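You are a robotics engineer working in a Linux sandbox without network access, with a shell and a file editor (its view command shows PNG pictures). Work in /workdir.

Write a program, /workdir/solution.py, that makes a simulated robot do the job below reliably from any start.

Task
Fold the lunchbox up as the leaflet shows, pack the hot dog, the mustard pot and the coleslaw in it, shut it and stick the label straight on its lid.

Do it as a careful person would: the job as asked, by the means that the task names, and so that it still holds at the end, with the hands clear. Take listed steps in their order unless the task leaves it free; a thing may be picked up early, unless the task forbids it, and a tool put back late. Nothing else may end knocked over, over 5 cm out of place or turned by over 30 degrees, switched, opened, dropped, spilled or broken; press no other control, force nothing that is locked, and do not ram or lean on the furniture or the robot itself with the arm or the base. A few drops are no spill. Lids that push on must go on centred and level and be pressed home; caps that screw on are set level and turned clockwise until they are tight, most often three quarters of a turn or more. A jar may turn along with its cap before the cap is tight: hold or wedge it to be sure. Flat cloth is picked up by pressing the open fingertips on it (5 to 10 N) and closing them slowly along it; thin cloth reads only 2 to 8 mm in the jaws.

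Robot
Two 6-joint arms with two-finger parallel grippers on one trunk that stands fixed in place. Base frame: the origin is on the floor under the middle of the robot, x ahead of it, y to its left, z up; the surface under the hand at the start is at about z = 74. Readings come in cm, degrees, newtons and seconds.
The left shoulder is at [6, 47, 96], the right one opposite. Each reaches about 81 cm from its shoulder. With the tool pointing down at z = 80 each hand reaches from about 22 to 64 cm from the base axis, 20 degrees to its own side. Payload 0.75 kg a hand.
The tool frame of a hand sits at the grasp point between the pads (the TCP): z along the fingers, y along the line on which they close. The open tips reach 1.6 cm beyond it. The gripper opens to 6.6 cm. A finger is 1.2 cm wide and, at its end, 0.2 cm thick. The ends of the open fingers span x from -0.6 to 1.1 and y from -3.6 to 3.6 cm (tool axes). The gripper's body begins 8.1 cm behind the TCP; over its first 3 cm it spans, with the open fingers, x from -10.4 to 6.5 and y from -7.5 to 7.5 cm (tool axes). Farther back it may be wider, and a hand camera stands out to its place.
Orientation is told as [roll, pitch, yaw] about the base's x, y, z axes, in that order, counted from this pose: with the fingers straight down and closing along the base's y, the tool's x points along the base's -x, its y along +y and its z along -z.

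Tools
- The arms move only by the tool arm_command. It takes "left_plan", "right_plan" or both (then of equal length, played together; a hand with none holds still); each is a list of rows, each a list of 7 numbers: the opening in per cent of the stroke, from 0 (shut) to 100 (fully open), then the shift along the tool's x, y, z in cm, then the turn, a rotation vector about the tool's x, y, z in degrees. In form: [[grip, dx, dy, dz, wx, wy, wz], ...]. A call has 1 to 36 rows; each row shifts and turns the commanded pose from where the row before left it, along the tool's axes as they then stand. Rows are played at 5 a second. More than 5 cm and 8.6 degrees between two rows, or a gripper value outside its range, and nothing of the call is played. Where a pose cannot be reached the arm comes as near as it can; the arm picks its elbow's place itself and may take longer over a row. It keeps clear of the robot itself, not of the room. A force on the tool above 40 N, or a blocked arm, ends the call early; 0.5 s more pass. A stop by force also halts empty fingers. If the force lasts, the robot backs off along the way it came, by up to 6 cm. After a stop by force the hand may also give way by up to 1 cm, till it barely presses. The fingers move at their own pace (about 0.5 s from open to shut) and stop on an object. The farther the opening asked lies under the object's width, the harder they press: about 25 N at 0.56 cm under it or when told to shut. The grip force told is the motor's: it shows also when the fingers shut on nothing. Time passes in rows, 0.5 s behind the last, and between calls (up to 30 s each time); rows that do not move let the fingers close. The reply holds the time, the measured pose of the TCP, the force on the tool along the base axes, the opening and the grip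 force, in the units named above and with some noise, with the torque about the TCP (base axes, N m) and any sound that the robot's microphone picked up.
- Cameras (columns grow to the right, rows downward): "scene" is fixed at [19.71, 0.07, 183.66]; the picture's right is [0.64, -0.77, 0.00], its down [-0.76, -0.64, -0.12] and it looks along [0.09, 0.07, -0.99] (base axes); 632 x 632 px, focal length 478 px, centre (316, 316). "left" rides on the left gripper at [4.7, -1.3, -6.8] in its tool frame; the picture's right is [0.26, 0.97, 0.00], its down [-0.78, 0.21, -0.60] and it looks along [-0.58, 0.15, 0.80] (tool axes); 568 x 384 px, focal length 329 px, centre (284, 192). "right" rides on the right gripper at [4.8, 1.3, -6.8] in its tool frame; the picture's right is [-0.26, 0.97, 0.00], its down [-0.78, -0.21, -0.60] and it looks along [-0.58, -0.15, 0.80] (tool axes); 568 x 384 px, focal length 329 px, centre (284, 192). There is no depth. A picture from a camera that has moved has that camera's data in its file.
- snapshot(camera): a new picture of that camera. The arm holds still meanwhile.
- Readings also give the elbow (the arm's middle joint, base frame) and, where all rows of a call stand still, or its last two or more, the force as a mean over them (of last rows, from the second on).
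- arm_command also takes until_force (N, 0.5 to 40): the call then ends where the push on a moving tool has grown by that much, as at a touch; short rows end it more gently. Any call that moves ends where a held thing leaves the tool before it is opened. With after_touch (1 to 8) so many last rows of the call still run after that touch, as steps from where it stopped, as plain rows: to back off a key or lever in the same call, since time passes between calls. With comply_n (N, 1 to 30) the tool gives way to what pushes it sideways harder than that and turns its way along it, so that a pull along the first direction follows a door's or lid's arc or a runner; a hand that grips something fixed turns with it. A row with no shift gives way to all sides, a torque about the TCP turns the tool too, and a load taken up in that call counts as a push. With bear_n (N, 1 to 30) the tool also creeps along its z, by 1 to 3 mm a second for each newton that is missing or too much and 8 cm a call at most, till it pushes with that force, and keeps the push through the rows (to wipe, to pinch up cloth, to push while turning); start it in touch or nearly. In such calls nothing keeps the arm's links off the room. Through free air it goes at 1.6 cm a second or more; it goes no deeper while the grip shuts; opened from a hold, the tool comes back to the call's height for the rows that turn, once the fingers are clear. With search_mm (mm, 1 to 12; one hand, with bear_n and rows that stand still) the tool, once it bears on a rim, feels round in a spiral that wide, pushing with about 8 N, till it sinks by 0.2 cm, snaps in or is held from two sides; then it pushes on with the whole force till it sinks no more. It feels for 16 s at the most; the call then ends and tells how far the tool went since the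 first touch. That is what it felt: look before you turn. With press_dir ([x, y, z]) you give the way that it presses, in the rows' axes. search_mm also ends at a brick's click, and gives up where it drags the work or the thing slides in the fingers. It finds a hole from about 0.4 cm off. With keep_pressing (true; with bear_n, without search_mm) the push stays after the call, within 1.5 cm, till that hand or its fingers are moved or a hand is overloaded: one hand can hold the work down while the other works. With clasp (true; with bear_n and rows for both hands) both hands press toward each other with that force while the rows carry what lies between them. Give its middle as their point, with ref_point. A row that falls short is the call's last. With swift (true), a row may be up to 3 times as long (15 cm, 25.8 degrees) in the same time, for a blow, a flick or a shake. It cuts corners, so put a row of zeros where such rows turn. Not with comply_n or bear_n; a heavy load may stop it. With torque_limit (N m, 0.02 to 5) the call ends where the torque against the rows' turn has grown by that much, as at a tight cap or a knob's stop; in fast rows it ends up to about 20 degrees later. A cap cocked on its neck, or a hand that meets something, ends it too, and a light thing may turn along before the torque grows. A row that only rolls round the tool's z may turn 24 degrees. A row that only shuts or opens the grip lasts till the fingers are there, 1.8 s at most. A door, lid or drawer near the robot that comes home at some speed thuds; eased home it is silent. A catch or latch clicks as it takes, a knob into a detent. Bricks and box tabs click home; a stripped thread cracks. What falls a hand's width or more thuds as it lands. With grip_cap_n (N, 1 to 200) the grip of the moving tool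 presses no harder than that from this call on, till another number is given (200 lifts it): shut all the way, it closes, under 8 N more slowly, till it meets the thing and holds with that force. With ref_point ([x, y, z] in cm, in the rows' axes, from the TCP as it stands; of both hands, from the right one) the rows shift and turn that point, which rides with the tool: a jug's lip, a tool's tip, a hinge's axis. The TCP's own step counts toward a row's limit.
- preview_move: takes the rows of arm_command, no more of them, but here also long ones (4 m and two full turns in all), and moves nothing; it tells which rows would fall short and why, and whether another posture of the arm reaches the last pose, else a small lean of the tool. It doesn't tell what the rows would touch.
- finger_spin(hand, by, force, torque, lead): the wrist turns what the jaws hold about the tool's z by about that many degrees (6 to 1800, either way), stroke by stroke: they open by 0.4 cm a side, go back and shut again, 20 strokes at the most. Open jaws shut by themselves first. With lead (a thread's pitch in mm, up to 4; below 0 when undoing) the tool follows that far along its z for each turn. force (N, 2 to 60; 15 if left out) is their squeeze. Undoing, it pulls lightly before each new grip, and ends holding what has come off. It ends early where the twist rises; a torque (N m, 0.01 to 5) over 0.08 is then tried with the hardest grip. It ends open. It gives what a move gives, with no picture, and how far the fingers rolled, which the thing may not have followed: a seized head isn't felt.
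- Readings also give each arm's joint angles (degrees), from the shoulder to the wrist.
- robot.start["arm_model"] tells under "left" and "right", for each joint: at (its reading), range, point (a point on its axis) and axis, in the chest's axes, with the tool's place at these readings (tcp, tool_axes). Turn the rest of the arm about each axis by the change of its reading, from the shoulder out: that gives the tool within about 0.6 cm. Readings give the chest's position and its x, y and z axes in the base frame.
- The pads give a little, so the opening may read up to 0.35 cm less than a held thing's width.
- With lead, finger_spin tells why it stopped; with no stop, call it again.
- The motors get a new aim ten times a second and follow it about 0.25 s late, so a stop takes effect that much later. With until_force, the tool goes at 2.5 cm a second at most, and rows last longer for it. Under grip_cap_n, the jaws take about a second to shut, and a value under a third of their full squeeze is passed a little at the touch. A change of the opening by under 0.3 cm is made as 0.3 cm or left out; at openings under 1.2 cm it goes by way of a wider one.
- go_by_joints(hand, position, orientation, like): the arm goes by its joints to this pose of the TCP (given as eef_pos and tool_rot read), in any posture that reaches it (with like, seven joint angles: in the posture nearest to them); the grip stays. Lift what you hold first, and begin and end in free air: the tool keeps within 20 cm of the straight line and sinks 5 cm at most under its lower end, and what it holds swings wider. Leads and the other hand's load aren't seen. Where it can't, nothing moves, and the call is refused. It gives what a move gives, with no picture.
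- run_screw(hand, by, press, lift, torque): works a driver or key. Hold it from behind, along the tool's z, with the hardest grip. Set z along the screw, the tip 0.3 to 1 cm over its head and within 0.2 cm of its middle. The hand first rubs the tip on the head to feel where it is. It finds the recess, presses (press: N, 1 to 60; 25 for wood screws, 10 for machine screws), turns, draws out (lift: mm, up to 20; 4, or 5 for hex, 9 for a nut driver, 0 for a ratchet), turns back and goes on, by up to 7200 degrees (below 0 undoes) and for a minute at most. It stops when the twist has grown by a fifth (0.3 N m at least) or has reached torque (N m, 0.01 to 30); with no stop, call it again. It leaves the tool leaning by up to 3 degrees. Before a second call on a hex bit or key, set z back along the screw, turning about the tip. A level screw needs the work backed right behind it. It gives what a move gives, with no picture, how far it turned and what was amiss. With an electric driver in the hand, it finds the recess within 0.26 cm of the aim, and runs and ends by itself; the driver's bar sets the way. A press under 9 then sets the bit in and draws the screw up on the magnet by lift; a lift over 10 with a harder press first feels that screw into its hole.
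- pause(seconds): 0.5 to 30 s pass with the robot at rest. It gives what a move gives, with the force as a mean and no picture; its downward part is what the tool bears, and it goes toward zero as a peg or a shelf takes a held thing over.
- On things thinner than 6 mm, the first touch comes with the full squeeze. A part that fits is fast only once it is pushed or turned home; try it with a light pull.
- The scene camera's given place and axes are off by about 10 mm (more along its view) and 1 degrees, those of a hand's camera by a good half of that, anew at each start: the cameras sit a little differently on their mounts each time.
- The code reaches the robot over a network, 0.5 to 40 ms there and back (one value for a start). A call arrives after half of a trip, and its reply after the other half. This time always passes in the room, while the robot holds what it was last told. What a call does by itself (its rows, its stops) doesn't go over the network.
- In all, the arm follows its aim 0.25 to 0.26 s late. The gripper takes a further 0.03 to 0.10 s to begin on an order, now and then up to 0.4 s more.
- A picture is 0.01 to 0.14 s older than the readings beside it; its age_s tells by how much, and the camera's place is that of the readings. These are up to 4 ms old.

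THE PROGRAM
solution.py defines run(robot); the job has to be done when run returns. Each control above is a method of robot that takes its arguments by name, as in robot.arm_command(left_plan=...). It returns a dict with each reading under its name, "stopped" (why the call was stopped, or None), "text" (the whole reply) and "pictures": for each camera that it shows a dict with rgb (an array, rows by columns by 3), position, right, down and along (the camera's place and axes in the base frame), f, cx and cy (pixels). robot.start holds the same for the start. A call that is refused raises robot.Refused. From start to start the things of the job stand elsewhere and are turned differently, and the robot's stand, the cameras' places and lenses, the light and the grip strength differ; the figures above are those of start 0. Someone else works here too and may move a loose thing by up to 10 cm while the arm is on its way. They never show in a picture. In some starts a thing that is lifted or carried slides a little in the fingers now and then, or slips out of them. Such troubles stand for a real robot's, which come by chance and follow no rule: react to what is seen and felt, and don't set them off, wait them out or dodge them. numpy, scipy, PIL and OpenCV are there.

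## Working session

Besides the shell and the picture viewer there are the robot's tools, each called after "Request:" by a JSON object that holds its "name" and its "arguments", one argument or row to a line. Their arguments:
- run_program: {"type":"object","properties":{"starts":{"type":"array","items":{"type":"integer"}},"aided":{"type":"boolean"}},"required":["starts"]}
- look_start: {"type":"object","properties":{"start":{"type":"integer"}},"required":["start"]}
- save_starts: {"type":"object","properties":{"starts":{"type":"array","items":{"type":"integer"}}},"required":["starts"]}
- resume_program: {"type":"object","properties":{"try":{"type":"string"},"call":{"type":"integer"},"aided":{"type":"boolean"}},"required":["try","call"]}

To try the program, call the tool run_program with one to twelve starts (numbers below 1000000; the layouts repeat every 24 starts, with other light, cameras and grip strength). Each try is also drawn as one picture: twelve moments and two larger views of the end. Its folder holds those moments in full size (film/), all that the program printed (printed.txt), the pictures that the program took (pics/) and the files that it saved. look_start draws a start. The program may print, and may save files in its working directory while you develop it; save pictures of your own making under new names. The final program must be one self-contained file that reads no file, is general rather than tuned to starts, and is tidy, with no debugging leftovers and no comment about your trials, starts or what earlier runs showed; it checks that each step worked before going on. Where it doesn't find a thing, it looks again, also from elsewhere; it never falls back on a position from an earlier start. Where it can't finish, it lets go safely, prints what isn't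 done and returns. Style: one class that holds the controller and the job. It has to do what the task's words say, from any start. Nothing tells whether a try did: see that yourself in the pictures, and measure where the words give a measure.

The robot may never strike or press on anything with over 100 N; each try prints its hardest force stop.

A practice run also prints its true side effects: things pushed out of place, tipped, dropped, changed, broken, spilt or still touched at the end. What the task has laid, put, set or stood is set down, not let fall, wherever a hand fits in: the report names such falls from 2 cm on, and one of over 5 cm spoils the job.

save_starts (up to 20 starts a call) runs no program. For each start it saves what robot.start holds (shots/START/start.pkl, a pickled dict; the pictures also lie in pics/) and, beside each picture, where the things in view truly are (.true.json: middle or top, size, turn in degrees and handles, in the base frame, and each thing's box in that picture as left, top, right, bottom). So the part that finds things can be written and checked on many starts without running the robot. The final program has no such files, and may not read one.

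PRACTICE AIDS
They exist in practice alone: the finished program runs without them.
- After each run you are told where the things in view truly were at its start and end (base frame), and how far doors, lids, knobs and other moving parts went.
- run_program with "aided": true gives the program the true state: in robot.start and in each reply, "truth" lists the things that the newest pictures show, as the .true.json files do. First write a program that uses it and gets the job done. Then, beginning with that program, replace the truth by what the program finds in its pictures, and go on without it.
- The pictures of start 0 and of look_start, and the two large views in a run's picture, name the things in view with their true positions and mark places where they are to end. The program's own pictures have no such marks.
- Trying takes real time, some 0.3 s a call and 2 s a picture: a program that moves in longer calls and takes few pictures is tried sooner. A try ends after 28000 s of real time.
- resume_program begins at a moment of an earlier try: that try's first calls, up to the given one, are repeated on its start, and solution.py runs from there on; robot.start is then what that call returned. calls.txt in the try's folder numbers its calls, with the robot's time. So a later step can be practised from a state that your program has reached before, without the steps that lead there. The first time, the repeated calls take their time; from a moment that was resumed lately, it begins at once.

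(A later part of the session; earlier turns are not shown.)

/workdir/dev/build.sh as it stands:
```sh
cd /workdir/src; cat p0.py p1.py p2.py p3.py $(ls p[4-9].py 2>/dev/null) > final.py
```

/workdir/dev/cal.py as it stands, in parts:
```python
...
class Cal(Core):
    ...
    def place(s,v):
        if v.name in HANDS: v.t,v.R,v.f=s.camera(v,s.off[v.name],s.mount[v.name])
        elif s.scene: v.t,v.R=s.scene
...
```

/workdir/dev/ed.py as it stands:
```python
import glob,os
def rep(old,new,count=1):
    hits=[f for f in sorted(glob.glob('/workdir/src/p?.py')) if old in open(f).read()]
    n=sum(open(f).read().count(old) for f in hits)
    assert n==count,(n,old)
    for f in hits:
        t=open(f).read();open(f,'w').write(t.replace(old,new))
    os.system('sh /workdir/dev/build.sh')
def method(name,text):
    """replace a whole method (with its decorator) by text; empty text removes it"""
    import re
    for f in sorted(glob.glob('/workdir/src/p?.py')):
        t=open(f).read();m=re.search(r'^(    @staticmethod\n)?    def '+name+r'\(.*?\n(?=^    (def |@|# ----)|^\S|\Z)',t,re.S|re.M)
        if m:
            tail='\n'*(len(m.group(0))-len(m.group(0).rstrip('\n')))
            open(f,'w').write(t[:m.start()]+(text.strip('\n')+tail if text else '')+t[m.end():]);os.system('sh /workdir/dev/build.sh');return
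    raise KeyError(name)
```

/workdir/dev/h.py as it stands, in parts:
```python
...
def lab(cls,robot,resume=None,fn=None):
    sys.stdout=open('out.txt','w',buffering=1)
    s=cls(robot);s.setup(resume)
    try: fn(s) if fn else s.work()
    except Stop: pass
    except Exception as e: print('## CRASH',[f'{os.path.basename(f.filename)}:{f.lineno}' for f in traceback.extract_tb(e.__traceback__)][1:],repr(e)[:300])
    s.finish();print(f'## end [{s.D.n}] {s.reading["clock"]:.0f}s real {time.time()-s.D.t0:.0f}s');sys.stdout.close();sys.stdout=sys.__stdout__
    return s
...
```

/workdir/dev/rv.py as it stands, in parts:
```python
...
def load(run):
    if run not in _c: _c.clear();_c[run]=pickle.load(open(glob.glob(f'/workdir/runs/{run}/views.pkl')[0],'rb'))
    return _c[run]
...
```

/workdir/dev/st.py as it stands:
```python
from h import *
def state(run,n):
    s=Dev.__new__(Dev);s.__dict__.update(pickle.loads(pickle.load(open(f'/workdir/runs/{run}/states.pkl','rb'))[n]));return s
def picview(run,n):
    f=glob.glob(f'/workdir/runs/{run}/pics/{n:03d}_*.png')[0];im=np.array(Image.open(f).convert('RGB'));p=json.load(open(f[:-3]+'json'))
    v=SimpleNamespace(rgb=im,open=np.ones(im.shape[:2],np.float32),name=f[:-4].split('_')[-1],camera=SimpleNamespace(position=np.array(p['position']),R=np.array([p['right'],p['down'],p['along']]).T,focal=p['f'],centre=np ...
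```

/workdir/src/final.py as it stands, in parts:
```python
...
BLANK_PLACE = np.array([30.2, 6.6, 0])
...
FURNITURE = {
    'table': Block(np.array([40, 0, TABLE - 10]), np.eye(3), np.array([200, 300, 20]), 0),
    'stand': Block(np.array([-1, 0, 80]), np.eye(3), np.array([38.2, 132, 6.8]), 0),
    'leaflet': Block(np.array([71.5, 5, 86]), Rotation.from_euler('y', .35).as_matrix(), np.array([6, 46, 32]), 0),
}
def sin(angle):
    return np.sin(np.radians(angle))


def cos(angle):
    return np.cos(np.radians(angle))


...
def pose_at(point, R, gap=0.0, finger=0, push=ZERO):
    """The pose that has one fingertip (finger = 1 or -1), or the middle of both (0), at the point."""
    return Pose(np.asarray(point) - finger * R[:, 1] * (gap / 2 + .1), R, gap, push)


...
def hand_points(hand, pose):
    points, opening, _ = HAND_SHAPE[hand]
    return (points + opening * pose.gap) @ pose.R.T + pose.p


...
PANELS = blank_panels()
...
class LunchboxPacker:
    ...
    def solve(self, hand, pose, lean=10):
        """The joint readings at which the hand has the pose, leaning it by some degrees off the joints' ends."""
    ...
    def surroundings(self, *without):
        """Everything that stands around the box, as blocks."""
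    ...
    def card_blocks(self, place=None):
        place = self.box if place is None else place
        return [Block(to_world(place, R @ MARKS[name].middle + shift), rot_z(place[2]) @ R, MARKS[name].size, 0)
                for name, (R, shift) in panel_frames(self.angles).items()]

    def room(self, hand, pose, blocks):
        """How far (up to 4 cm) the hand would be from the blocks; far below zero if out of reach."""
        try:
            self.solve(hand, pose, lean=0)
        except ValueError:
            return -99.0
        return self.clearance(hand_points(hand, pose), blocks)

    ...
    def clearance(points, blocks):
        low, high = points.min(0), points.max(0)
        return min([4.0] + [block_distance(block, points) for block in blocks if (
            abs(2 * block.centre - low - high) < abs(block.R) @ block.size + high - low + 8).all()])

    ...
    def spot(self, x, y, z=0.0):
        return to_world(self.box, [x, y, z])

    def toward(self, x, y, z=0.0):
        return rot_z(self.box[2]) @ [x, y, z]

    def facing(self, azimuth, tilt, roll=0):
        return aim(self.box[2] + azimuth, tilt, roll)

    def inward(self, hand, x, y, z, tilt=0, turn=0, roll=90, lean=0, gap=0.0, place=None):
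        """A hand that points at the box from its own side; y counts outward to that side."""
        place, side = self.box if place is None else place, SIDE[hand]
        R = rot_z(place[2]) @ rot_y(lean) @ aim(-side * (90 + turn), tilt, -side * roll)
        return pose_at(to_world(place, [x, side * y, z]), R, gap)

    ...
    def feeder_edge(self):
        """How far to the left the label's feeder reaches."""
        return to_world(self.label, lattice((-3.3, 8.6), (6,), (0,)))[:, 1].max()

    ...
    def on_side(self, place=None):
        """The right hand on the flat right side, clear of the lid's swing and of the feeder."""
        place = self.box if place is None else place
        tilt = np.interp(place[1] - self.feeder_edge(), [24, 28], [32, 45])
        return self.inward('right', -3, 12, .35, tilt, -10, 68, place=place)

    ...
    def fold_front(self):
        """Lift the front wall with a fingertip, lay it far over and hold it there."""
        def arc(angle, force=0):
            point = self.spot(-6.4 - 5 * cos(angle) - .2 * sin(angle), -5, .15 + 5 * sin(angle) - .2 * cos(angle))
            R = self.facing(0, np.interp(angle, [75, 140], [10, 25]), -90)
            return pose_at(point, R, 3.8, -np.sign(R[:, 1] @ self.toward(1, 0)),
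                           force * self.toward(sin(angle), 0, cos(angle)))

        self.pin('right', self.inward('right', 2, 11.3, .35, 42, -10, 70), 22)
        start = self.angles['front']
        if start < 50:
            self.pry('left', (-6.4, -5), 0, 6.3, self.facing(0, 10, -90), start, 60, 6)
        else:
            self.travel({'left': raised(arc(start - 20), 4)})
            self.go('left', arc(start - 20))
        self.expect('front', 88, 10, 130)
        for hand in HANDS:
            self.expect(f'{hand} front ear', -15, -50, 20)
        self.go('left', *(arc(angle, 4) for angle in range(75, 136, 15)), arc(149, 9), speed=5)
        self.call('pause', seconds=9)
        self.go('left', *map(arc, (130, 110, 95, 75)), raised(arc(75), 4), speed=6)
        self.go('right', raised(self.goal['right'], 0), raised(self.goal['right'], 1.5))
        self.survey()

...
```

```bash
cd /workdir; cat > /tmp/c2.py <<'EOF'
import sys; sys.path.insert(0,'/workdir/src'); sys.path.insert(0,'/workdir/dev')
from final import *
from st import state
import json,glob
s=state('153_start130',118)
def new(place):
    tilt = np.interp(place[1] - s.feeder_edge(), [24, 28], [30, 36])
    return s.inward('right', -4.5, 12.3, .35, tilt, -12 - min(0, place[2] + 4), 72, place=place)
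for n in range(24):
    t=json.load(open(glob.glob(f'/workdir/shots/{n}/pics/*scene.true.json')[0]))
    L=[x for x in t['things'] if x['name']=='label']
    if not L: print(n,'none');continue
    L=L[0]
    s.label=np.array([*L['centre'][:2],L['yaw']+90])
    s.food={}
    bl=s.surroundings('table')
    end=np.array([41, max(7, s.feeder_edge() + 28), -3])
    print(n,s.label,round(s.feeder_edge(),1),[round(float(s.room('right',s.on_side(p),bl)),1) for p in np.linspace(BLANK_PLACE,end,4)],[round(float(s.room('right',new(p),bl)),1) for p in np.linspace(BLANK_PLACE,end,4)],
      [round(float(s.room('right',s.inward('right',x,y,.35,tl,-10,70,place=end),bl)),1) for x,y,tl in ((2,11.3,42),(0,11.3,36))])
s.angles.update(back=90)
for x,y,tl,turn,roll in ((2,11.3,42,-10,70),(2,11.3,36,-10,70),(0,11.3,36,-10,70),(-2,11.3,36,-10,70),(0,11.3,36,-20,70),(-2,11.3,36,-15,70),(-3,11.5,36,-12,72)):
    out=[]
    for back in (70,80,90,100):
        m=9
        for w in (-30,-15,0,15):
            s.angles.update({'back':back,'right wing':w})
            bl=[b for b,n in zip(s.card_blocks(end),PANELS) if n in('back','lid','flap','right wing','right back ear')]
            m=min(m,s.clearance(hand_points('right',s.inward('right',x,y,.35,tl,turn,roll,place=end)),bl))
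        out.append(round(float(m),1))
    s.box=end
    def arc(angle, force=0):
        self=s
        point = self.spot(-6.4 - 5 * cos(angle) - .2 * sin(angle), -5, .15 + 5 * sin(angle) - .2 * cos(angle))
        R = self.facing(0, np.interp(angle, [75, 140], [10, 25]), -90)
        return pose_at(point, R, 3.8, -np.sign(R[:, 1] @ self.toward(1, 0)))
    T=cKDTree(hand_points('right',s.inward('right',x,y,.35,tl,turn,roll,place=end)))
    print(x,y,tl,turn,roll,out,[round(T.query(hand_points('left',arc(a)))[0].min(),1) for a in (10,60,90,120,149)])
EOF
python3 /tmp/c2.py
```

```text
0 [ 28.7 -30.3  29. ] -20.9 [1.3, 1.6, 1.5, 2.2] [0.1, 2.4, 2.2, 2.4] [4.0, 4.0]
1 [ 41.7 -33.7  11. ] -26.2 [1.2, 4.0, 4.0, 4.0] [0.1, 3.2, 4.0, 4.0] [4.0, 4.0]
2 [ 34.7 -28.6 -36. ] -21.8 [1.2, 2.9, 2.5, 2.6] [0.1, 3.2, 3.0, 3.2] [4.0, 4.0]
3 [ 34.1 -27.2   7. ] -20.2 [1.3, 2.3, 2.2, 2.1] [0.1, 2.8, 2.8, 2.8] [2.5, 3.2]
4 [ 43.4 -35.1   0. ] -29.1 [1.2, 4.0, 4.0, 4.0] [0.1, 3.2, 4.0, 4.0] [4.0, 4.0]
5 [ 31.  -33.8 -21. ] -27.0 [1.2, 4.0, 4.0, 4.0] [0.1, 3.2, 4.0, 4.0] [4.0, 4.0]
6 [ 33.7 -33.   -8. ] -26.6 [1.2, 4.0, 4.0, 4.0] [0.1, 3.2, 4.0, 4.0] [4.0, 4.0]
7 [ 45.8 -31.7  24. ] -22.7 [1.2, 4.0, 4.0, 4.0] [0.1, 3.2, 4.0, 4.0] [4.0, 4.0]
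8 [ 33.4 -28.8 -32. ] -22.0 [1.2, 2.6, 2.6, 2.8] [0.1, 3.2, 3.1, 3.3] [4.0, 4.0]
9 [ 29.4 -25.2  -4. ] -19.0 [-0.2, 0.3, 1.2, 2.2] [0.2, 0.8, 1.7, 2.8] [3.4, 3.7]
10 [ 42.4 -34.1   6. ] -27.2 [1.2, 4.0, 4.0, 4.0] [0.1, 3.2, 4.0, 4.0] [4.0, 4.0]
11 [ 39.1 -30.  -26. ] -23.2 [1.2, 4.0, 4.0, 4.0] [0.1, 3.2, 4.0, 4.0] [4.0, 4.0]
12 [ 45.4 -36.   36. ] -26.1 [1.2, 4.0, 4.0, 4.0] [0.1, 3.2, 4.0, 4.0] [4.0, 4.0]
13 [ 33.5 -29.1  24. ] -20.1 [1.4, 3.1, 2.1, 1.9] [0.1, 3.3, 3.3, 2.5] [2.4, 3.1]
14 [ 43.5 -25.8   5. ] -19.1 [1.4, 4.0, 3.4, 2.9] [0.2, 3.3, 4.0, 3.7] [3.1, 4.0]
15 [ 27.6 -27.  -13. ] -20.4 [0.7, 1.5, 2.6, 3.6] [0.1, 1.6, 2.7, 3.8] [4.0, 4.0]
16 [ 35.9 -30.5 -33. ] -23.7 [1.2, 4.0, 4.0, 4.0] [0.1, 3.2, 4.0, 4.0] [4.0, 4.0]
17 [ 43.9 -35.9  36. ] -26.0 [1.2, 4.0, 4.0, 4.0] [0.1, 3.2, 4.0, 4.0] [4.0, 4.0]
18 [ 24.2 -28.7  -1. ] -22.6 [1.2, 2.9, 3.2, 3.9] [0.1, 3.2, 3.9, 4.0] [4.0, 4.0]
19 [ 42.9 -35.5  29. ] -26.1 [1.2, 4.0, 4.0, 4.0] [0.1, 3.2, 4.0, 4.0] [4.0, 4.0]
20 [ 36.8 -27.8  24. ] -18.8 [1.5, 3.9, 3.2, 2.5] [0.2, 3.3, 4.0, 3.8] [2.4, 3.2]
21 [ 35.1 -35.   16. ] -26.9 [1.2, 4.0, 4.0, 4.0] [0.1, 3.2, 4.0, 4.0] [4.0, 4.0]
22 [ 33.1 -30.3 -22. ] -23.5 [1.2, 4.0, 4.0, 4.0] [0.1, 3.2, 4.0, 4.0] [4.0, 4.0]
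23 [ 38.6 -28.7  19. ] -20.2 [1.3, 4.0, 4.0, 3.2] [0.1, 3.3, 4.0, 4.0] [2.6, 3.6]
2 11.3 42 -10 70 [1.4, 1.4, 1.4, -0.1] [np.float64(5.3), np.float64(3.6), np.float64(2.8), np.float64(2.1), np.float64(1.2)]
2 11.3 36 -10 70 [0.5, 0.3, 0.9, -0.0] [np.float64(4.1), np.float64(3.4), np.float64(1.8), np.float64(1.1), np.float64(0.4)]
0 11.3 36 -10 70 [1.1, 0.4, 0.3, 1.1] [np.float64(3.9), np.float64(1.6), np.float64(1.2), np.float64(0.7), np.float64(0.1)]
-2 11.3 36 -10 70 [2.8, 1.0, 0.3, 0.3] [np.float64(2.2), np.float64(0.8), np.float64(0.7), np.float64(0.7), np.float64(0.4)]
0 11.3 36 -20 70 [2.4, 1.6, 1.6, 1.7] [np.float64(3.3), np.float64(1.2), np.float64(0.6), np.float64(0.5), np.float64(0.6)]
-2 11.3 36 -15 70 [3.4, 1.6, 1.0, 0.9] [np.float64(2.1), np.float64(0.7), np.float64(0.6), np.float64(0.6), np.float64(0.5)]
-3 11.5 36 -12 72 [3.9, 2.2, 1.0, 1.0] [np.float64(1.5), np.float64(0.5), np.float64(0.7), np.float64(0.3), np.float64(0.4)]
```

```bash
cd /workdir; cat > /tmp/c3.py <<'EOF'
import sys; sys.path.insert(0,'/workdir/src'); sys.path.insert(0,'/workdir/dev')
from final import *
from st import state
s=state('153_start130',118)
P=BLANK_PLACE
lid={}
for back in (80,90,110):
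    bl=[]
    for w in (-20,0,15):
        s.angles.update({'back':back,'right wing':w})
        bl+=[b for b,n in zip(s.card_blocks(P),PANELS) if n in(('back','lid','flap','right wing','right back ear') if w==0 else ('right wing',))]
    lid[back]=bl
s.label=np.array([29.4,-25.2,-4]); s.food={}
fe=s.surroundings('table','stand','leaflet')
res=[]
for x,y,tilt,turn,roll in itertools.product((-2,-3,-4,-5),(12,12.5),(36,),(0,-4,-8,-12,-16),(55,62,68,75,82,90)):
    pts=hand_points('right',s.inward('right',x,y,.35,tilt,turn,roll,place=P))
    a=s.clearance(pts,[FURNITURE['stand']]); b=[s.clearance(pts,lid[k]) for k in lid]
    res.append((min(a,b[0],b[1],b[2]+.5),x,y,tilt,turn,roll,round(a,1),np.round(b,1),round(s.clearance(pts,fe),1)))
for r in sorted(res,key=lambda r:-r[0])[:14]: print(*r)
EOF
python3 /tmp/c3.py
```

```text
1.4859158088315914 -3 12 36 -12 75 1.5 [2.6 1.9 1. ] -0.0
1.443535581009456 -2 12.5 36 -16 68 2.0 [2.5 2.  0.9] -0.4
1.3793167393941053 -4 12 36 -4 82 1.4 [2.4 1.6 0.9] -0.1
1.3608712419883853 -2 12 36 -16 68 2.0 [2.1 1.5 0.9] 0.1
1.356506286280331 -3 12.5 36 -12 75 1.5 [3.  2.4 0.9] -0.4
1.343458865628265 -2 12.5 36 -12 68 2.3 [1.9 1.4 0.8] -0.5
1.332582561064495 -3 12 36 -8 75 1.9 [2.  1.3 0.8] 0.0
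1.3007450692762283 -3 12.5 36 -12 68 1.3 [2.7 1.5 1.7] -0.4
1.2958167608993483 -3 12.5 36 -8 75 1.9 [2.3 1.8 0.8] -0.5
1.249907216842845 -4 12.5 36 -4 82 1.4 [2.7 2.1 0.7] -0.4
1.238912996696481 -3 12 36 -16 75 1.2 [3.2 2.5 1.1] -0.1
1.238912996696481 -3 12.5 36 -16 75 1.2 [3.6 3.  0.9] -0.5
1.230296469292469 -4 12.5 36 -4 75 1.2 [2.5 1.3 1.5] -0.4
1.2131544323623091 -3 12.5 36 -4 75 2.2 [1.7 1.2 0.7] -0.6
```

```bash
cd /workdir; cat > /tmp/c4.py <<'EOF'
import sys; sys.path.insert(0,'/workdir/src'); sys.path.insert(0,'/workdir/dev')
from final import *
from st import state
s=state('153_start130',118)
P=np.array([41,7,-3.]); s.box=P
bl=[]
for back in (75,83,90):
    for w in (-15,0,10):
        s.angles.update({'back':back,'right wing':w,'right back ear':-20})
        bl+=[b for b,n in zip(s.card_blocks(P),PANELS) if n in(('back','lid','flap','right wing','right back ear') if w==0 else ('right wing',))]
def arc(angle):
    self=s
    point = self.spot(-6.4 - 5 * cos(angle) - .2 * sin(angle), -5, .15 + 5 * sin(angle) - .2 * cos(angle))
    R = self.facing(0, np.interp(angle, [75, 140], [10, 25]), -90)
    return pose_at(point, R, 3.8, -np.sign(R[:, 1] @ self.toward(1, 0)))
T=cKDTree(np.vstack([hand_points('left',arc(a)) for a in (90,120,135,149)]))
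res=[]
for x,y,tilt,turn,roll in [(2,11.3,42,-10,70),*itertools.product((1,2,3,4),(11.3,11.8),(37,),(-10,-16,-22),(55,62,70,80,90))]:
    pose=s.inward('right',x,y,.35,tilt,turn,roll,place=P);pts=hand_points('right',pose)
    a=T.query(pts)[0].min(); b=s.clearance(pts,bl)
    res.append((round(min(a,b),2),x,y,tilt,turn,roll,round(a,1),round(b,1),s.solve('right',pose).round()))
print(*res[0])
for r in sorted(res,key=lambda r:-r[0])[:12]: print(*r)
EOF
python3 /tmp/c4.py
```

```text
1.19 2 11.3 42 -10 70 1.2 1.3 [ 39.  44.  96.  84.  23. -36.]
1.19 2 11.3 42 -10 70 1.2 1.3 [ 39.  44.  96.  84.  23. -36.]
0.89 1 11.3 37 -16 90 0.9 1.2 [42. 42. 97. 71. 16.  3.]
0.86 1 11.8 37 -10 70 0.9 0.9 [ 40.  42.  96.  69.  21. -20.]
0.84 1 11.8 37 -22 90 0.8 1.2 [ 43.  41. 100.  77.  11.   4.]
0.8 1 11.8 37 -10 80 0.8 1.9 [ 40.  42.  96.  69.  21. -11.]
0.8 1 11.8 37 -10 90 0.8 1.1 [40. 42. 96. 69. 21. -1.]
0.79 3 11.8 37 -10 70 0.8 0.8 [ 39.  44.  92.  64.  23. -16.]
0.78 1 11.3 37 -10 90 0.8 1.2 [41. 43. 95. 68. 21.  1.]
0.78 1 11.8 37 -16 90 0.8 1.1 [42. 41. 98. 73. 16.  1.]
0.73 2 11.8 37 -10 70 0.7 0.8 [ 40.  43.  94.  66.  22. -18.]
0.69 1 11.3 37 -22 90 0.7 1.3 [44. 41. 99. 74. 11.  7.]
0.66 1 11.3 37 -10 80 0.7 1.6 [41. 43. 95. 68. 21. -9.]
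```

```bash
cd /workdir/dev; python3 - <<'EOF'
from ed import *
rep("""        tilt = np.interp(place[1] - self.feeder_edge(), [24, 28], [32, 45])
        return self.inward('right', -3, 12, .35, tilt, -10, 68, place=place)""","""        tilt = np.interp(place[1] - self.feeder_edge(), [24, 28], [30, 36])
        return self.inward('right', -3, 12, .35, tilt, max(-12, -16 - place[2]), 75, place=place)""")
rep("self.inward('right', 2, 11.3, .35, 42, -10, 70), 22)","self.inward('right', 1, 11.5, .35, 37, -12, 82), 20)")
EOF
cd ..; cat > solution.py <<'EOF'
import sys; sys.path.insert(0,'/workdir/dev')
from h import *
class X(Dev):
    use=()
    def until(s,what): return s.tries[what]>=3+2*(what=='take stock') or what=='fold the right ears'
def run(robot): lab(X,robot)
EOF
cat dev/h.py; cat src/p5.py
```

```text
"""dev harness around the final program"""
import sys,os,time,traceback,copy
sys.path[:0]=['/workdir/dev']
from util import pickle,json,glob,grid,Image
import importlib.util
_sp=importlib.util.spec_from_file_location('final',os.environ.get('FINAL','/workdir/src/final.py'));final=importlib.util.module_from_spec(_sp);sys.modules['final']=final;_sp.loader.exec_module(final)
from final import *
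TN={'front':'front wall','back':'back wall','lid':'lid','flap':'tuck flap'};SH={'front':'F','back':'B','lid':'Lid','flap':'T','floor':'fl'}
for h in HANDS:
    for a,b,c in(('front ear','front ear','FE'),('back ear','back ear','BE'),('outer','outer wall','O'),('top','wall top','T'),('inner','inner wall','I'),('wing','lid wing','W')):
        TN[f'{h} {a}']=f'{h} {b}';SH[f'{h} {a}']=h[0]+c
fm=lambda v,k=1:' '.join(f'{x:.{k}f}' for x in np.ravel(v))
def truebox(T):
    M={'lunchbox':0,'lunchbox back wall':6.4,'lunchbox front wall':-6.4,'lunchbox left outer wall':10.32j,'lunchbox right outer wall':-10.32j}
    N=[n for n in M if n in T]
    if len(N)<2: return np.r_[T['lunchbox']['centre'][:2],T['lunchbox']['yaw']+90] if 'lunchbox' in T else None
    a=np.array([M[n] for n in N]);b=np.array([complex(*T[n].get('pivot',T[n]['centre'])[:2]) for n in N])
    r=np.sum((b-b.mean())*np.conj(a-a.mean()));r/=abs(r);c=b.mean()-r*a.mean();return np.array([c.real,c.imag,np.degrees(np.angle(r))])
def trueang(T):
    A={k:T['lunchbox '+v]['now'] for k,v in TN.items() if 'lunchbox '+v in T};b=truebox(T)
    for w in('back','front'):
        for h in HANDS:
            e=T.get(f'lunchbox {h} {w} ear')
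            if e and w not in A and b is not None: A[w]=np.degrees(np.arctan2(abs(e['axis'][2]),SIDE[h]*(np.array(e['axis'])@rot_z(b[2]))[0]))
    return A
def trueplace(T,n):
    if n not in T: return None
    t=T[n];return np.r_[t['centre'][:2],(t['yaw']+90+180)%360-180 if n=='label' else (t['yaw']+90)%180-90 if n=='hot dog' else 0]
def overlay(s,v,small=False):
    im=v.rgb.copy();P,l,w=s.box_probes(v,s.box_model(s.angles))
    for u in project(v.camera,to_world(s.box,P[(l<8)&(w>.05)])):
        if abs(u).max()<2000: cv2.circle(im,tuple(np.rint(u).astype(int).tolist()),1 if v.name!='scene' else 0,(0,255,0),-1)
    return show(s,v,im)
def show(s,v,im):
    if v.name=='scene':
        u=project(v.camera,s.spot(3,0,4));im=cv2.resize(cv2.getRectSubPix(im,(284,192),tuple(map(float,u))),(568,384))
    else: im=im[::-1,::-1]
    return np.ascontiguousarray(im)
def packview(v): return dict(name=v.name,png=cv2.imencode('.png',v.rgb)[1],open=cv2.imencode('.png',v.open.astype(np.uint8))[1],camera=v.camera,T=v.T,n=v.n,joints=getattr(v,'joints',None),told=getattr(v,'told',None),hands=v.hands)
def loadview(d):
    v=SimpleNamespace(**{**d,'rgb':cv2.imdecode(d['png'],-1),'open':cv2.imdecode(d['open'],-1).astype(np.float32)});LunchboxPacker.develop(v);return v
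class Stop(BaseException): pass
class Dev(LunchboxPacker):
    use=()      # which finders are replaced by the truth
    until=None  # stop before this step
    def setup(s,resume=None):
        s.D=SimpleNamespace(n=0,views={},fits=[],states={},what='',t0=time.time(),count=0);s.shift=np.zeros(3)
        if resume:
            st=pickle.load(open(f'/workdir/runs/{resume[0]}/states.pkl','rb'))
            s.__dict__.update(pickle.loads(st[resume[1]]));s.D.n=resume[1];s.D.states={k:v for k,v in st.items() if k<resume[1]}
    def keep(s):
        s.D.states[s.D.n]=pickle.dumps({k:({a:b for a,b in v.items() if a!='pictures'} if k=='reading' else v) for k,v in s.__dict__.items() if k not in('robot','D')})
    def call(s,name,**kw):
        r=super().call(name,**kw);s.D.n+=1
        if name=='arm_command':
            o=f'  [{s.D.n}] {r["clock"]} '+'>'.join(f'{f.name}:{f.lineno}' for f in traceback.extract_stack() if f.filename.endswith('final.py') and f.name not in('work','attempt','move','play','go'))
            for h in HANDS:
                if h+'_plan' in kw and s.box is not None:
                    P=s.measured(h);o+=f' {h[0].upper()}({fm(to_local(s.box,P.p))}) e({fm((P.p-s.goal[h].p)@rot_z(s.box[2])*10,0)}) F({fm(r[h+"_force"],0)}) g{P.gap:.2f}'
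            print(o)
        if name!='snapshot':
            for l in r['text'].split('\n'):
                if l and not l.startswith(('left_','right_','clock','chest')) and 'allow a turn' not in l and 'stops so far' not in l: print('   !!',l[:200])
        return r
    def look(s,name):
        v=super().look(name);v.T={t['name']:t for t in s.reading.get('truth',[])};v.n=s.D.n;v.hands={h:s.measured(h) for h in HANDS};s.D.views[v.n]=packview(v);return v
    @staticmethod
    def merged(views):
        T={}
        for v in views: T.update(v.T)
        return T
    def calibrate(s):
        super().calibrate();T=s.merged(SimpleNamespace(T=v['T']) for v in s.D.views.values())
        if T: s.shift=s.box-truebox(T);print('* calibrated',fm(s.box),'err',fm(s.shift,2),'scene',s.scene_camera is not None)
    def fit_box(s,views,hinges,*a,**k):
        rec=dict(kind='box',what=s.D.what,views=[v.n for v in views],box=np.array(s.box),angles=dict(s.angles),hinges=dict(hinges),a=a,k=k,shift=s.shift,done=set(s.done));s.D.fits.append(rec)
        q=super().fit_box(views,hinges,*a,**k);T=s.merged(views);tb=truebox(T) if T else None
        if tb is None: print(f'* fit[{s.D.n}] q{q:.2f} ({fm(s.box)})',' '.join(f'{SH[n]}={s.angles[n]:.0f}' for n in hinges));return q
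        A=trueang(T)
        print(f'* fit[{s.D.n}] q{q:.2f} true({fm(tb+s.shift)}) err({fm(s.box-tb-s.shift)})',' '.join(f'{SH[n]}{"=" if n in hinges else "~"}{A[n]:.0f}'+(f'({s.angles[n]-A[n]:+.0f})' if abs(s.angles[n]-A[n])>3.5 else '') for n in A if n in hinges or abs(s.angles[n]-A[n])>6))
        if 'box' in s.use: s.box=tb+s.shift;s.angles={**s.angles,**A};return .5
        return q
    def found(s,kind,name,views,place,a,k):
        s.D.fits.append(dict(kind=kind,what=s.D.what,views=[v.n for v in views],box=np.array(s.box),angles=dict(s.angles),a=a,k=k,shift=s.shift))
        t=trueplace(s.merged(views),name)
        if t is not None: t=t+s.shift*[1,1,0]
        print(f'* {name}[{s.D.n}]',None if place is None else f'({fm(place)})','' if t is None else f'true({fm(t)})' if place is None else f'err({fm(np.r_[(place-t)[:2],(place-t+90)[2]%180-90])})');return t
    def find_food(s,views,*a,**k):
        p=super().find_food(views,*a,**k);t=s.found('food',a[0],views,p,a,k)
        if 'food' in s.use: return t if t is not None and abs(t-a[1])[:2].max()<a[2]+1 else None
        return p
    def find_label(s,views,*a,**k):
        p=super().find_label(views,*a,**k);t=s.found('label','label',views,p,a,k);return t if 'label' in s.use else p
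    def attempt(s,what,step):
        s.keep();s.D.what=what;print(f'## [{s.D.n}] {s.reading["clock"]:.0f}s {what}')
        if s.until and s.until(what): raise Stop
        return super().attempt(what,step)
    watch=();cams=('scene',);every=1
    def move(s,ways,speed=12.0,dwell=0,**kw):
        st=[f for f in traceback.extract_stack() if f.name in s.watch]
        if not st: return super().move(ways,speed,dwell,**kw)
        n=max(map(len,ways.values()))
        for k in range(0,n,s.every):
            super().move({h:w[min(k,len(w)-1):k+s.every] for h,w in ways.items()},speed,dwell*(k+s.every>=n),**kw);s.see(f'{st[-1].lineno}.{k}')
    def see(s,tag,cams=None):
        V=[s.look(c) for c in cams or s.cams];T=s.merged(V);A=trueang(T);old=getattr(s.D,'told',{});ch={k:v for k,v in A.items() if abs(v-old.get(k,s.angles[k]))>2.5};s.D.told={**old,**ch};b=truebox(T)
        print(f'% {tag}','' if b is None else fm(b+s.shift-s.box),' '.join(f'{SH[k]}={v:.0f}' for k,v in ch.items()))
        for v in V[:getattr(s,'shown',1)]:
            im=show(s,v,v.rgb);cv2.putText(im,tag,(4,24),0,.9,(0,200,0),2);s.D.shots=getattr(s.D,'shots',[])+[im]
        return T
    def finish(s):
        if hasattr(s.D,'shots'):
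            n=len(s.D.shots);M=grid(s.D.shots,int(np.ceil(n**.5)));k=min(.8,(.8e6/M.shape[0]/M.shape[1])**.5);Image.fromarray(M).save('see.png');Image.fromarray(cv2.resize(M,None,fx=k,fy=k,interpolation=cv2.INTER_AREA)).save('/workdir/v/see.png')
        s.keep();pickle.dump(s.D.states,open('states.pkl','wb'));pickle.dump((s.D.views,s.D.fits),open('views.pkl','wb'))
def lab(cls,robot,resume=None,fn=None):
    sys.stdout=open('out.txt','w',buffering=1)
    s=cls(robot);s.setup(resume)
    try: fn(s) if fn else s.work()
    except Stop: pass
    except Exception as e: print('## CRASH',[f'{os.path.basename(f.filename)}:{f.lineno}' for f in traceback.extract_tb(e.__traceback__)][1:],repr(e)[:300])
    s.finish();print(f'## end [{s.D.n}] {s.reading["clock"]:.0f}s real {time.time()-s.D.t0:.0f}s');sys.stdout.close();sys.stdout=sys.__stdout__
    return s
def peek(robot,name='a'):
    from util import save
    P={c:robot.snapshot(camera=c) for c in('scene','left','right')};T={t['name']:t for r in P.values() for t in r.get('truth',[])}
    p=P['scene']['pictures']['scene'];from util import proj
    u=proj({k:np.array(v) for k,v in p.items()},[38,6,80]);ims=[cv2.resize(cv2.getRectSubPix(p['rgb'],(284,192),tuple(map(float,u))),(568,384))]+[P[c]['pictures'][c]['rgb'][::-1,::-1] for c in HANDS]
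    save(name,cv2.resize(grid(ims,3),None,fx=.8,fy=.8,interpolation=cv2.INTER_AREA));print(fm(truebox(T)),T.get('lunchbox',{}).get('tilt'),{SH[k]:round(v) for k,v in trueang(T).items()})
    # ---- Packing

    def packed(self, name):
        return (abs(to_local(self.box, to_world(self.food[name], ZERO))) < [6, 9, 1]).all()

    def way_in(self, name, aside=0.0):
        """Open poses from beside the lid down to the place of a piece of food in the box."""
        x, y, azimuth, tilt = PACKING[name]
        R = self.facing(azimuth, tilt)
        release = pose_at(self.spot(x, y + aside, 1.3) + R[:, 2] * [1, 1, 0], R, min(STROKE, FOOD[name][1] + .8))
        return [shifted(release, self.toward(*shift)) for shift in ((-2.5, 5, 7.3), (0, 2, 7.3), (0, 0, 7), ZERO)]

    def look_inside(self, name):
        """Where a piece of food lies in the box."""
        self.survey('left')
        for azimuth, tilt, height in ((-30, 15, 18), (-60, 24, 24)):
            self.travel({'left': self.lookout('left', self.spot(0, 0, 3), self.box[2] + azimuth, tilt, height)})
            place = self.find_food([self.look('left')], name, np.r_[self.box[:2], self.box[2] + 90], 9, 27, .3)
            if place is not None:
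                self.food[name] = place
                if self.packed(name):
                    return to_local(self.box, to_world(place, ZERO))
        raise RuntimeError(f'the {name} is not in the box')

    def pack(self, name):
        if name == 'hot dog':
            self.hold_box('right', PACKING_PLACE)
            self.go('right', pressed(self.handle(), 10))
        else:
            self.release_box()
            self.survey()
        self.seek_food(name)
        if not self.packed(name):
            if not self.can_pack(name):
                self.sort_food(*self.food)
            *way, release = self.way_in(name)
            grip = self.pick(name, partial(self.best_grip, name, PACKING[name][3:]))
            lifted, beside = raised(grip, 4.4), pose_at(self.spot(-3, 25, 5.4), release.R)
            self.carry(name, raised(grip, 1.2))
            self.carry(name, lifted, *self.sweep('left', lifted, beside), speed=12)
            self.carry(name, raised(beside, 3.2), *way, speed=12)
            self.set_down(name, release)
            self.go('left', *way[::-1], speed=8, grip_cap_n=200)
        x, y, _ = self.look_inside(name)
        if name == 'hot dog' and x < 2:
            self.settle_hot_dog(y)
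        del self.food[name]
        self.done.add(name)

    def settle_hot_dog(self, aside):
        """Centre the hot dog between the sides, then slide it to the back, where the hand has no room."""
        def at(x, z, lean=0):
            return pose_at(self.spot(x, 0, z), rot_z(self.box[2]) @ rot_y(-lean) @ aim(*PACKING['hot dog'][2:]))

        if abs(aside) > .4:
            down, (*way, release) = self.way_in('hot dog', np.clip(aside, -4, 4)), self.way_in('hot dog')
            self.travel({'left': down[0]})
            self.go('left', *down, speed=8)
            self.go('left', shifted(down[-1], gap=0), dwell=6, grip_cap_n=5)
            self.set_down('hot dog', release)
            self.go('left', *way[::-1], speed=8, grip_cap_n=200)
        self.travel({'left': at(-4, 9)})
        self.go('left', at(-4, 1.8), at(-2, 1.8, 3), at(.55, 1.8, 9), at(-.7, 1.8, 5), at(-2, 9), speed=5)

    # ---- The lid

    def fold_wing(self, hand):
        """Turn a wing in with one finger and squeeze it against the lid to set its crease."""
        def at(angle):
            give = 2 * ramp(angle - rest, 0, 40) * max(cos(angle), -.15)
            x, y = WALL - give - 4.2 * sin(angle), 9.2 - .5 * ramp(angle, 60, 120) + 4.2 * cos(angle)
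            pose = self.inward(hand, x + .25 * cos(angle), y + .25 * sin(angle), 12.3, 70,
                               np.interp(angle, [20, 90], [22, 0]), 0)
            return pose_at(pose.p, pose.R, 5.5 if angle < 100 else 6.9 - x, -np.sign(pose.R[:, 1] @ self.toward(1, 0)))

        self.hold_box(OTHER[hand], LID_PLACE)
        self.go(OTHER[hand], pressed(self.handle(), 18))
        outward, rest = self.toward(0, 8 * SIDE[hand]), self.angles[f'{hand} wing']
        self.travel({hand: shifted(at(rest - 30), outward)})
        self.expect(f'{hand} wing', 92, 30, 130)
        self.go(hand, at(rest - 30))
        self.go(hand, *map(at, np.linspace(rest - 30, 90, 8)), speed=5)
        self.go(hand, *map(at, (105, 120, 135, 150)), speed=2.5, dwell=2)
        self.call('pause', seconds=10)
        self.go(hand, at(135), at(110), at(88), shifted(at(88), outward), speed=8)
        self.doubt('lid', 'flap')
        self.survey()

    @staticmethod
    def on_flap(lid, flap, radius, off=0.0):
        """x and z of a point at a radius from the tuck flap's crease and some way off its outer face."""
        return (WALL - LID * sin(lid) - radius * sin(lid + flap) + off * cos(lid + flap),
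                WALL + LID * cos(lid) + radius * cos(lid + flap) + off * sin(lid + flap))

    def fold_flap(self):
        def at(lid, flap, gap=0.0, radius=1.4):
            x, z = self.on_flap(lid, flap, radius)
            return self.inward('left', x, 4, z, 22, roll=0, lean=-lid - flap, gap=gap)

        self.hold_box('right', LID_PLACE)
        lid, flap = self.angles['lid'], self.angles['flap']
        self.travel({'left': at(lid, flap, STROKE, 7.5)})
        self.go('left', at(lid, flap, STROKE))
        self.pinch('left', 'tuck flap')
        self.expect('lid', 5, -30, 45)
        self.expect('flap', 54, -20, 100)
        self.go('left', *(at(np.interp(share, [0, .4], [lid, -5]), flap + share * (110 - flap))
                          for share in np.linspace(0, 1, 12)[1:]), dwell=5)
        self.go('left', at(5, 80), at(15, 55))
        self.go('left', at(8, 56), at(8, 56, 4), at(8, 56, 4), at(8, 56, 4, 8), speed=8)
        self.survey()

    def shut_lid(self):
        """Ride the flap's crease with a finger on either side, and steer the flap behind the front wall."""
        def astride(x, z, lean, gap, finger, force):
            pose = self.inward('left', x, -1.5, z, 13, roll=0, lean=lean)
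            return pose_at(pose.p, pose.R, gap, finger * np.sign(pose.R[:, 1] @ self.toward(1, 0)), -force * UP)

        def by_flap(lid, flap, force=0, gap=6.2, off=.25):
            x, z = self.on_flap(lid, flap, 4, off)
            depth = .15 - (x - WALL) * cos(lid) - (z - WALL) * sin(lid)
            lean = np.degrees(np.arccos(np.clip(depth / gap, -1, 1))) - lid
            return astride(x, z, min(np.interp(lid, [0, 30], [-10, 0]), lean), gap, -1, force)

        def by_lid(lid, lean, radius):
            return astride(WALL - radius * sin(lid), WALL + .25 + radius * cos(lid), lean, STROKE, 1, 5)

        def on_wall(out, up):
            tilt = np.interp(self.box[1] - self.feeder_edge(), [24, 28], [45, 55])
            pose = self.inward('right', 2, 9.85 + out, WALL + .1 + up, tilt, 15, 100)
            return pose_at(pose.p, pose.R, 1, 1)

        if (abs(self.box - LID_PLACE) > [2, 3, 8]).any():
            self.hold_box('right', LID_PLACE)
        self.release_box()
        self.survey()
        lid, flap = self.angles['lid'], self.angles['flap']
        self.travel({'left': by_flap(lid, flap - 4, off=2), 'right': on_wall(3, 2)})
        self.go('right', on_wall(1.6, .6), on_wall(0, .6), on_wall(0, 0), pressed(on_wall(0, 0), 14), speed=5)
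        self.expect('lid', 90, -10, 95)
        self.expect('flap', 89, -20, 120)
        self.go('left', by_flap(lid, flap + 6), by_flap(max(lid, .6 * lid + 9), 92, 4), by_flap(max(lid, 25), 102, 4),
                speed=5)
        for angle, fold in ((36, 110), (48, 114), (60, 116), (68, 114)):
            self.trim('left')
            self.go('left', by_flap(angle, fold, 5, 4.9), speed=4)
        self.trim('left')
        self.go('left', by_lid(71, -22, 8.2), speed=3, dwell=2)
        self.go('left', by_lid(80, -8, 8.2), by_lid(90, 0, 9), speed=2)
        self.bias['left'] = np.zeros(6)
        self.go('left', *[by_lid(95, 0, 9)] * 5, raised(by_lid(90, 0, 9), 6))
        self.go('right', on_wall(0, 0), on_wall(.3, 1.5), on_wall(4, 4))
        self.survey()
        if self.angles['lid'] > 86:
            self.done.add('shut')

    # ---- The label

    @staticmethod
    def label_grip(place, point, tilt, swing, gap):
        """The right hand with its lower fingertip at a point and its fingers closing along the label."""
        return pose_at(to_world(place, point), rot_z(place[2]) @ rot_y(-tilt) @ rot_x(swing) @ aim(0, 0, -90), gap, 1)

    def at_label(self, tilt, swing, bend, gap=STROKE, back=0.0):
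        """The lower fingertip under the label's overhanging end when that is bent up by some angle."""
        x = 1.3 * sin(tilt) - 2.9 - 2.8 * cos(bend) - back
        z = max(2.8 * sin(bend) - 1.3 * cos(tilt), -.55 * STROKE * sin(tilt))
        return self.label_grip(self.label, [x, 0, LABEL_HEIGHT + z], tilt, swing, gap)

    def over_lid(self, length, aside, swing, angle, gap=0.0):
        """The hand when so much label rises at an angle from its far end on the lid."""
        point = [5.9 - length * cos(angle), aside, 6.4 + length * sin(angle)]
        return self.label_grip(self.label_target(), point, 50, swing, gap)

    def label_target(self):
        return np.r_[self.spot(0, LABEL_Y)[:2], self.box[2]]

    def free_label(self):
        """Look closely at the label, and nudge its feeder until a finger fits between the label and the stand."""
        def at_corner(way, height, tilt, force=0):
            point = to_world(place, [way - 4, 5.2 - .3 * max(way, 0), LABEL_HEIGHT + height])
            return pose_at(point, aim(0, tilt), push=force * np.array([1, -.4, .15]))

        for _ in range(6):
            self.travel({'right': self.lookout('right', to_world(self.label, LABEL_HEIGHT * UP), self.label[2], 8, 21)})
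            place = self.find_label([self.look('right')], self.label, 4, 24)
            if place is None:
                raise RuntimeError('the label is not where it was seen')
            self.label = place
            lack = 3.3 - block_distance(FURNITURE['stand'], to_world(place, [[-5.7, 0, LABEL_HEIGHT]]))
            if lack < 0:
                return
            way, tilt = min(2.6, 1.4 * lack + .5), np.interp(lack, [1.5, 3], [0, -12])
            self.travel({'right': at_corner(-.4, 3, tilt)})
            self.go('right', at_corner(-.4, -.7, tilt), at_corner(0, -.85, 0), at_corner(.2, -.85, 3, 12),
                    at_corner(way, -.8, 8, 12), at_corner(way - .6, -.7, 6), at_corner(way - .6, 1, 0), speed=1.5)
        raise RuntimeError('there is no room to take the label')

    def take_label(self):
        """Scoop the overhanging end up with one finger, pinch it and peel the label off its feeder."""
        def before(tilt, swing, margin):
            return self.at_label(tilt, swing, 0, back=margin + 1.3 * sin(tilt))

        def merit(option):
            tilt, swing, margin = option
            poses = [shifted(before(*option), share * peel) for share in (0, .4, .8, 1.4)]
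            poses += [self.showing(swing), *(self.over_lid(9.65, 0, swing, angle) for angle in (52, 10))]
            room = min(self.room('right', pose, self.surroundings('label', 'feeder')) for pose in poses)
            if room < -50:
                return -np.inf
            joints = np.array([self.solve('right', pose) for pose in poses])
            ease = min(joints[:, 4].min(), 20) + .5 * min(joints[:, 2].min(), 40) - .05 * np.ptp(joints, axis=0).max()
            strain = max(self.strain('right', pose) for pose in poses)
            return 30 * min(room, 1.3) + 100 * min(room, .6) + 2 * ease - 20 * strain + tilt + 60 * margin

        self.seek_label()
        self.free_label()
        peel = rot_z(self.label[2]) @ [5.6, 0, 10.7]
        tilt, swing, margin = max(itertools.product(range(15, 41, 5), (0, -12, 12), (1, .8, .6)), key=merit)
        at = partial(self.at_label, tilt, swing)
        self.travel({'right': raised(before(tilt, swing, margin), 4)})
        self.go('right', before(tilt, swing, margin), speed=6)
        self.go('right', *map(at, np.linspace(0, 90 - tilt, 5)),
                *(at(90 - tilt, gap) for gap in (5.4, 4.2, 3, 2, 1, 0, 0, 0)), speed=2)
        self.go('right', shifted(self.goal['right'], peel), speed=4)
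        return swing

    def showing(self, swing):
        return self.label_grip(self.label_target(), [-3.95, 0, 16], 90, swing, 0)

    def show_label(self, swing):
        """Hold the label level under the other hand's camera, and see how it sits in the fingers."""
        target = self.label_target()
        self.go('right', *self.sweep('right', self.goal['right'], self.showing(swing)), speed=16)
        for azimuth, tilt in ((-90, 12), (-120, 20)):
            self.travel({'left': self.lookout('left', to_world(target, [2, 0, 16]), azimuth, tilt, 28)})
            place = self.find_label([self.look('left')], target, 4, 32, 14.7, droop=.3, least=.6)
            if place is not None:
                along, aside, _ = to_local(place, self.measured('right').p)
                return np.clip(6.6 - .85 * along, 8.3, 10.3), aside - .15, max(-16, swing + target[2] - place[2])
        raise RuntimeError('the label is not in the fingers')

    def on_label(self, x, y=LABEL_Y, lean=-6):
        return self.inward('left', x, y, 6.3, lean=lean, gap=3.5)

    def label_on_lid(self):
        """Where on the lid the label lies."""
        place = self.find_label(self.survey(), self.label_target(), 5, 24, WALL)
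        if place is None:
            self.done.discard('label laid')
            raise RuntimeError('the label is not on the lid')
        return to_local(self.box, to_world(place, ZERO))

    def lay_label(self):
        """Land the label's far end on the lid and lay the rest down after it."""
        swing = self.take_label()
        self.survey('left')
        self.travel({'left': raised(self.parked('left'), 4)})
        laying = partial(self.over_lid, *self.show_label(swing))
        self.travel({'left': shifted(self.on_label(0, lean=0), self.toward(0, 24, 8))})
        self.go('right', raised(laying(52), 2))
        self.go('right', laying(52), speed=3, dwell=2)
        self.go('right', *map(laying, (45, 38, 31, 24, 17, 10)), speed=4)
        self.pin('left', self.on_label(3.8, lean=6), 6)
        self.go('right', *(laying(10, gap) for gap in (1, 2, 2, 2)))
        self.go('right', *(shifted(laying(10, 2), self.toward(x, 0, z)) for x, z in ((-1.5, -.4), (-3, 1.2))), speed=2)
        self.done.add('label laid')
        self.move({hand: [raised(self.goal[hand], 6)] for hand in HANDS})

    def press_label(self):
        middle, y, _ = self.label_on_lid()
        dabs = [self.on_label(x, y) for x in np.clip(middle + np.linspace(5, -5, 11), -5.4, 5.6)]
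        self.travel({'right': self.parked('right'), 'left': raised(dabs[0], 3)})
        self.go('left', *(pose for dab in dabs for pose in (
            raised(dab, .9), raised(dab, .5), dab, pressed(dab, 6), pressed(dab, 6), raised(dab, .7))))
        self.go('left', raised(self.goal['left'], 5))
        self.label_on_lid()
        self.done.add('labelled')

    # ---- The whole job

    def next_step(self):
        """The first thing that is not yet as it should be, and the step that sees to it."""
        angles, done = self.angles, self.done
        begun = any(angles[f'{hand} back ear'] > 45 for hand in HANDS)
        steps = [('find the blank', 'calibrated' in done, self.calibrate),
                 ('make room', 'laid out' in done, self.lay_out),
                 ('raise the back wall', begun or angles['back'] >= 68 and angles['front'] >= 12, self.fold_back),
                 ('raise the front wall', begun or angles['front'] >= 70, self.fold_front)]
        steps += [(f'fold the {hand} ears', min(angles[f'{hand} front ear'], angles[f'{hand} back ear']) >= 70,
                   partial(self.fold_ears, hand)) for hand in ('right', 'left')]
        steps += [(f'lock the {hand} side', f'{hand} side' in done, partial(self.fold_side, hand)) for hand in HANDS]
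        steps += [(f'pack the {name}', name in done, partial(self.pack, name)) for name in FOOD]
        if 'shut' not in done:
            steps += [(f'fold the {hand} wing', angles[f'{hand} wing'] >= 80, partial(self.fold_wing, hand))
                      for hand in ('right', 'left')]
            steps += [('fold the tuck flap', angles['flap'] >= 35, self.fold_flap),
                      ('shut the lid', False, self.shut_lid)]
        steps += [('lay the label on the lid', 'label laid' in done, self.lay_label),
                  ('press the label on', 'labelled' in done, self.press_label)]
        return [(what, step) for what, finished, step in steps if not finished]

    def let_go(self):
        """Put down what is carried, open the fingers and draw both hands back."""
        self.bias = {hand: np.zeros(6) for hand in HANDS}
        if self.carried:
            hand, pose = self.carried
            self.carried = None
            self.go(hand, raised(self.goal[hand], max(0, pose.p[2] + 8 - self.goal[hand].p[2])), raised(pose, 8, 0),
                    raised(pose, 0, 0), pose, dwell=3)
        for hand in sorted(HANDS, key=self.holds):
            if self.holds(hand):
                self.release_box()
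            elif .1 < self.measured(hand).gap < 3:
                self.go(hand, raised(self.goal[hand], .4), raised(self.goal[hand], .4, 3), dwell=3, grip_cap_n=200)
            self.travel({hand: self.parked(hand)})
            self.anchor(hand, self.parked(hand))

    def take_stock(self):
        self.let_go()
        if 'calibrated' in self.done:
            self.unsure.update(self.loose_hinges())
            self.survey()

    def attempt(self, what, step):
        self.tries[what] += 1
        try:
            step()
        except (RuntimeError, ValueError) as trouble:
            print(f'While trying to {what}: {trouble}')
            return False
        return True

    def work(self):
        steps = self.next_step()
        while steps and self.tries[steps[0][0]] < 5:
            if not (self.attempt(*steps[0]) or any(self.attempt('take stock', self.take_stock) for _ in range(3))):
                break
            steps = self.next_step()
        any(self.attempt('let go', self.let_go) for _ in range(3))
        print('Not done: ' + ', '.join(what for what, _ in steps) if steps else 'The lunchbox is packed and labelled.')


def run(robot):
    LunchboxPacker(robot).work()
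```

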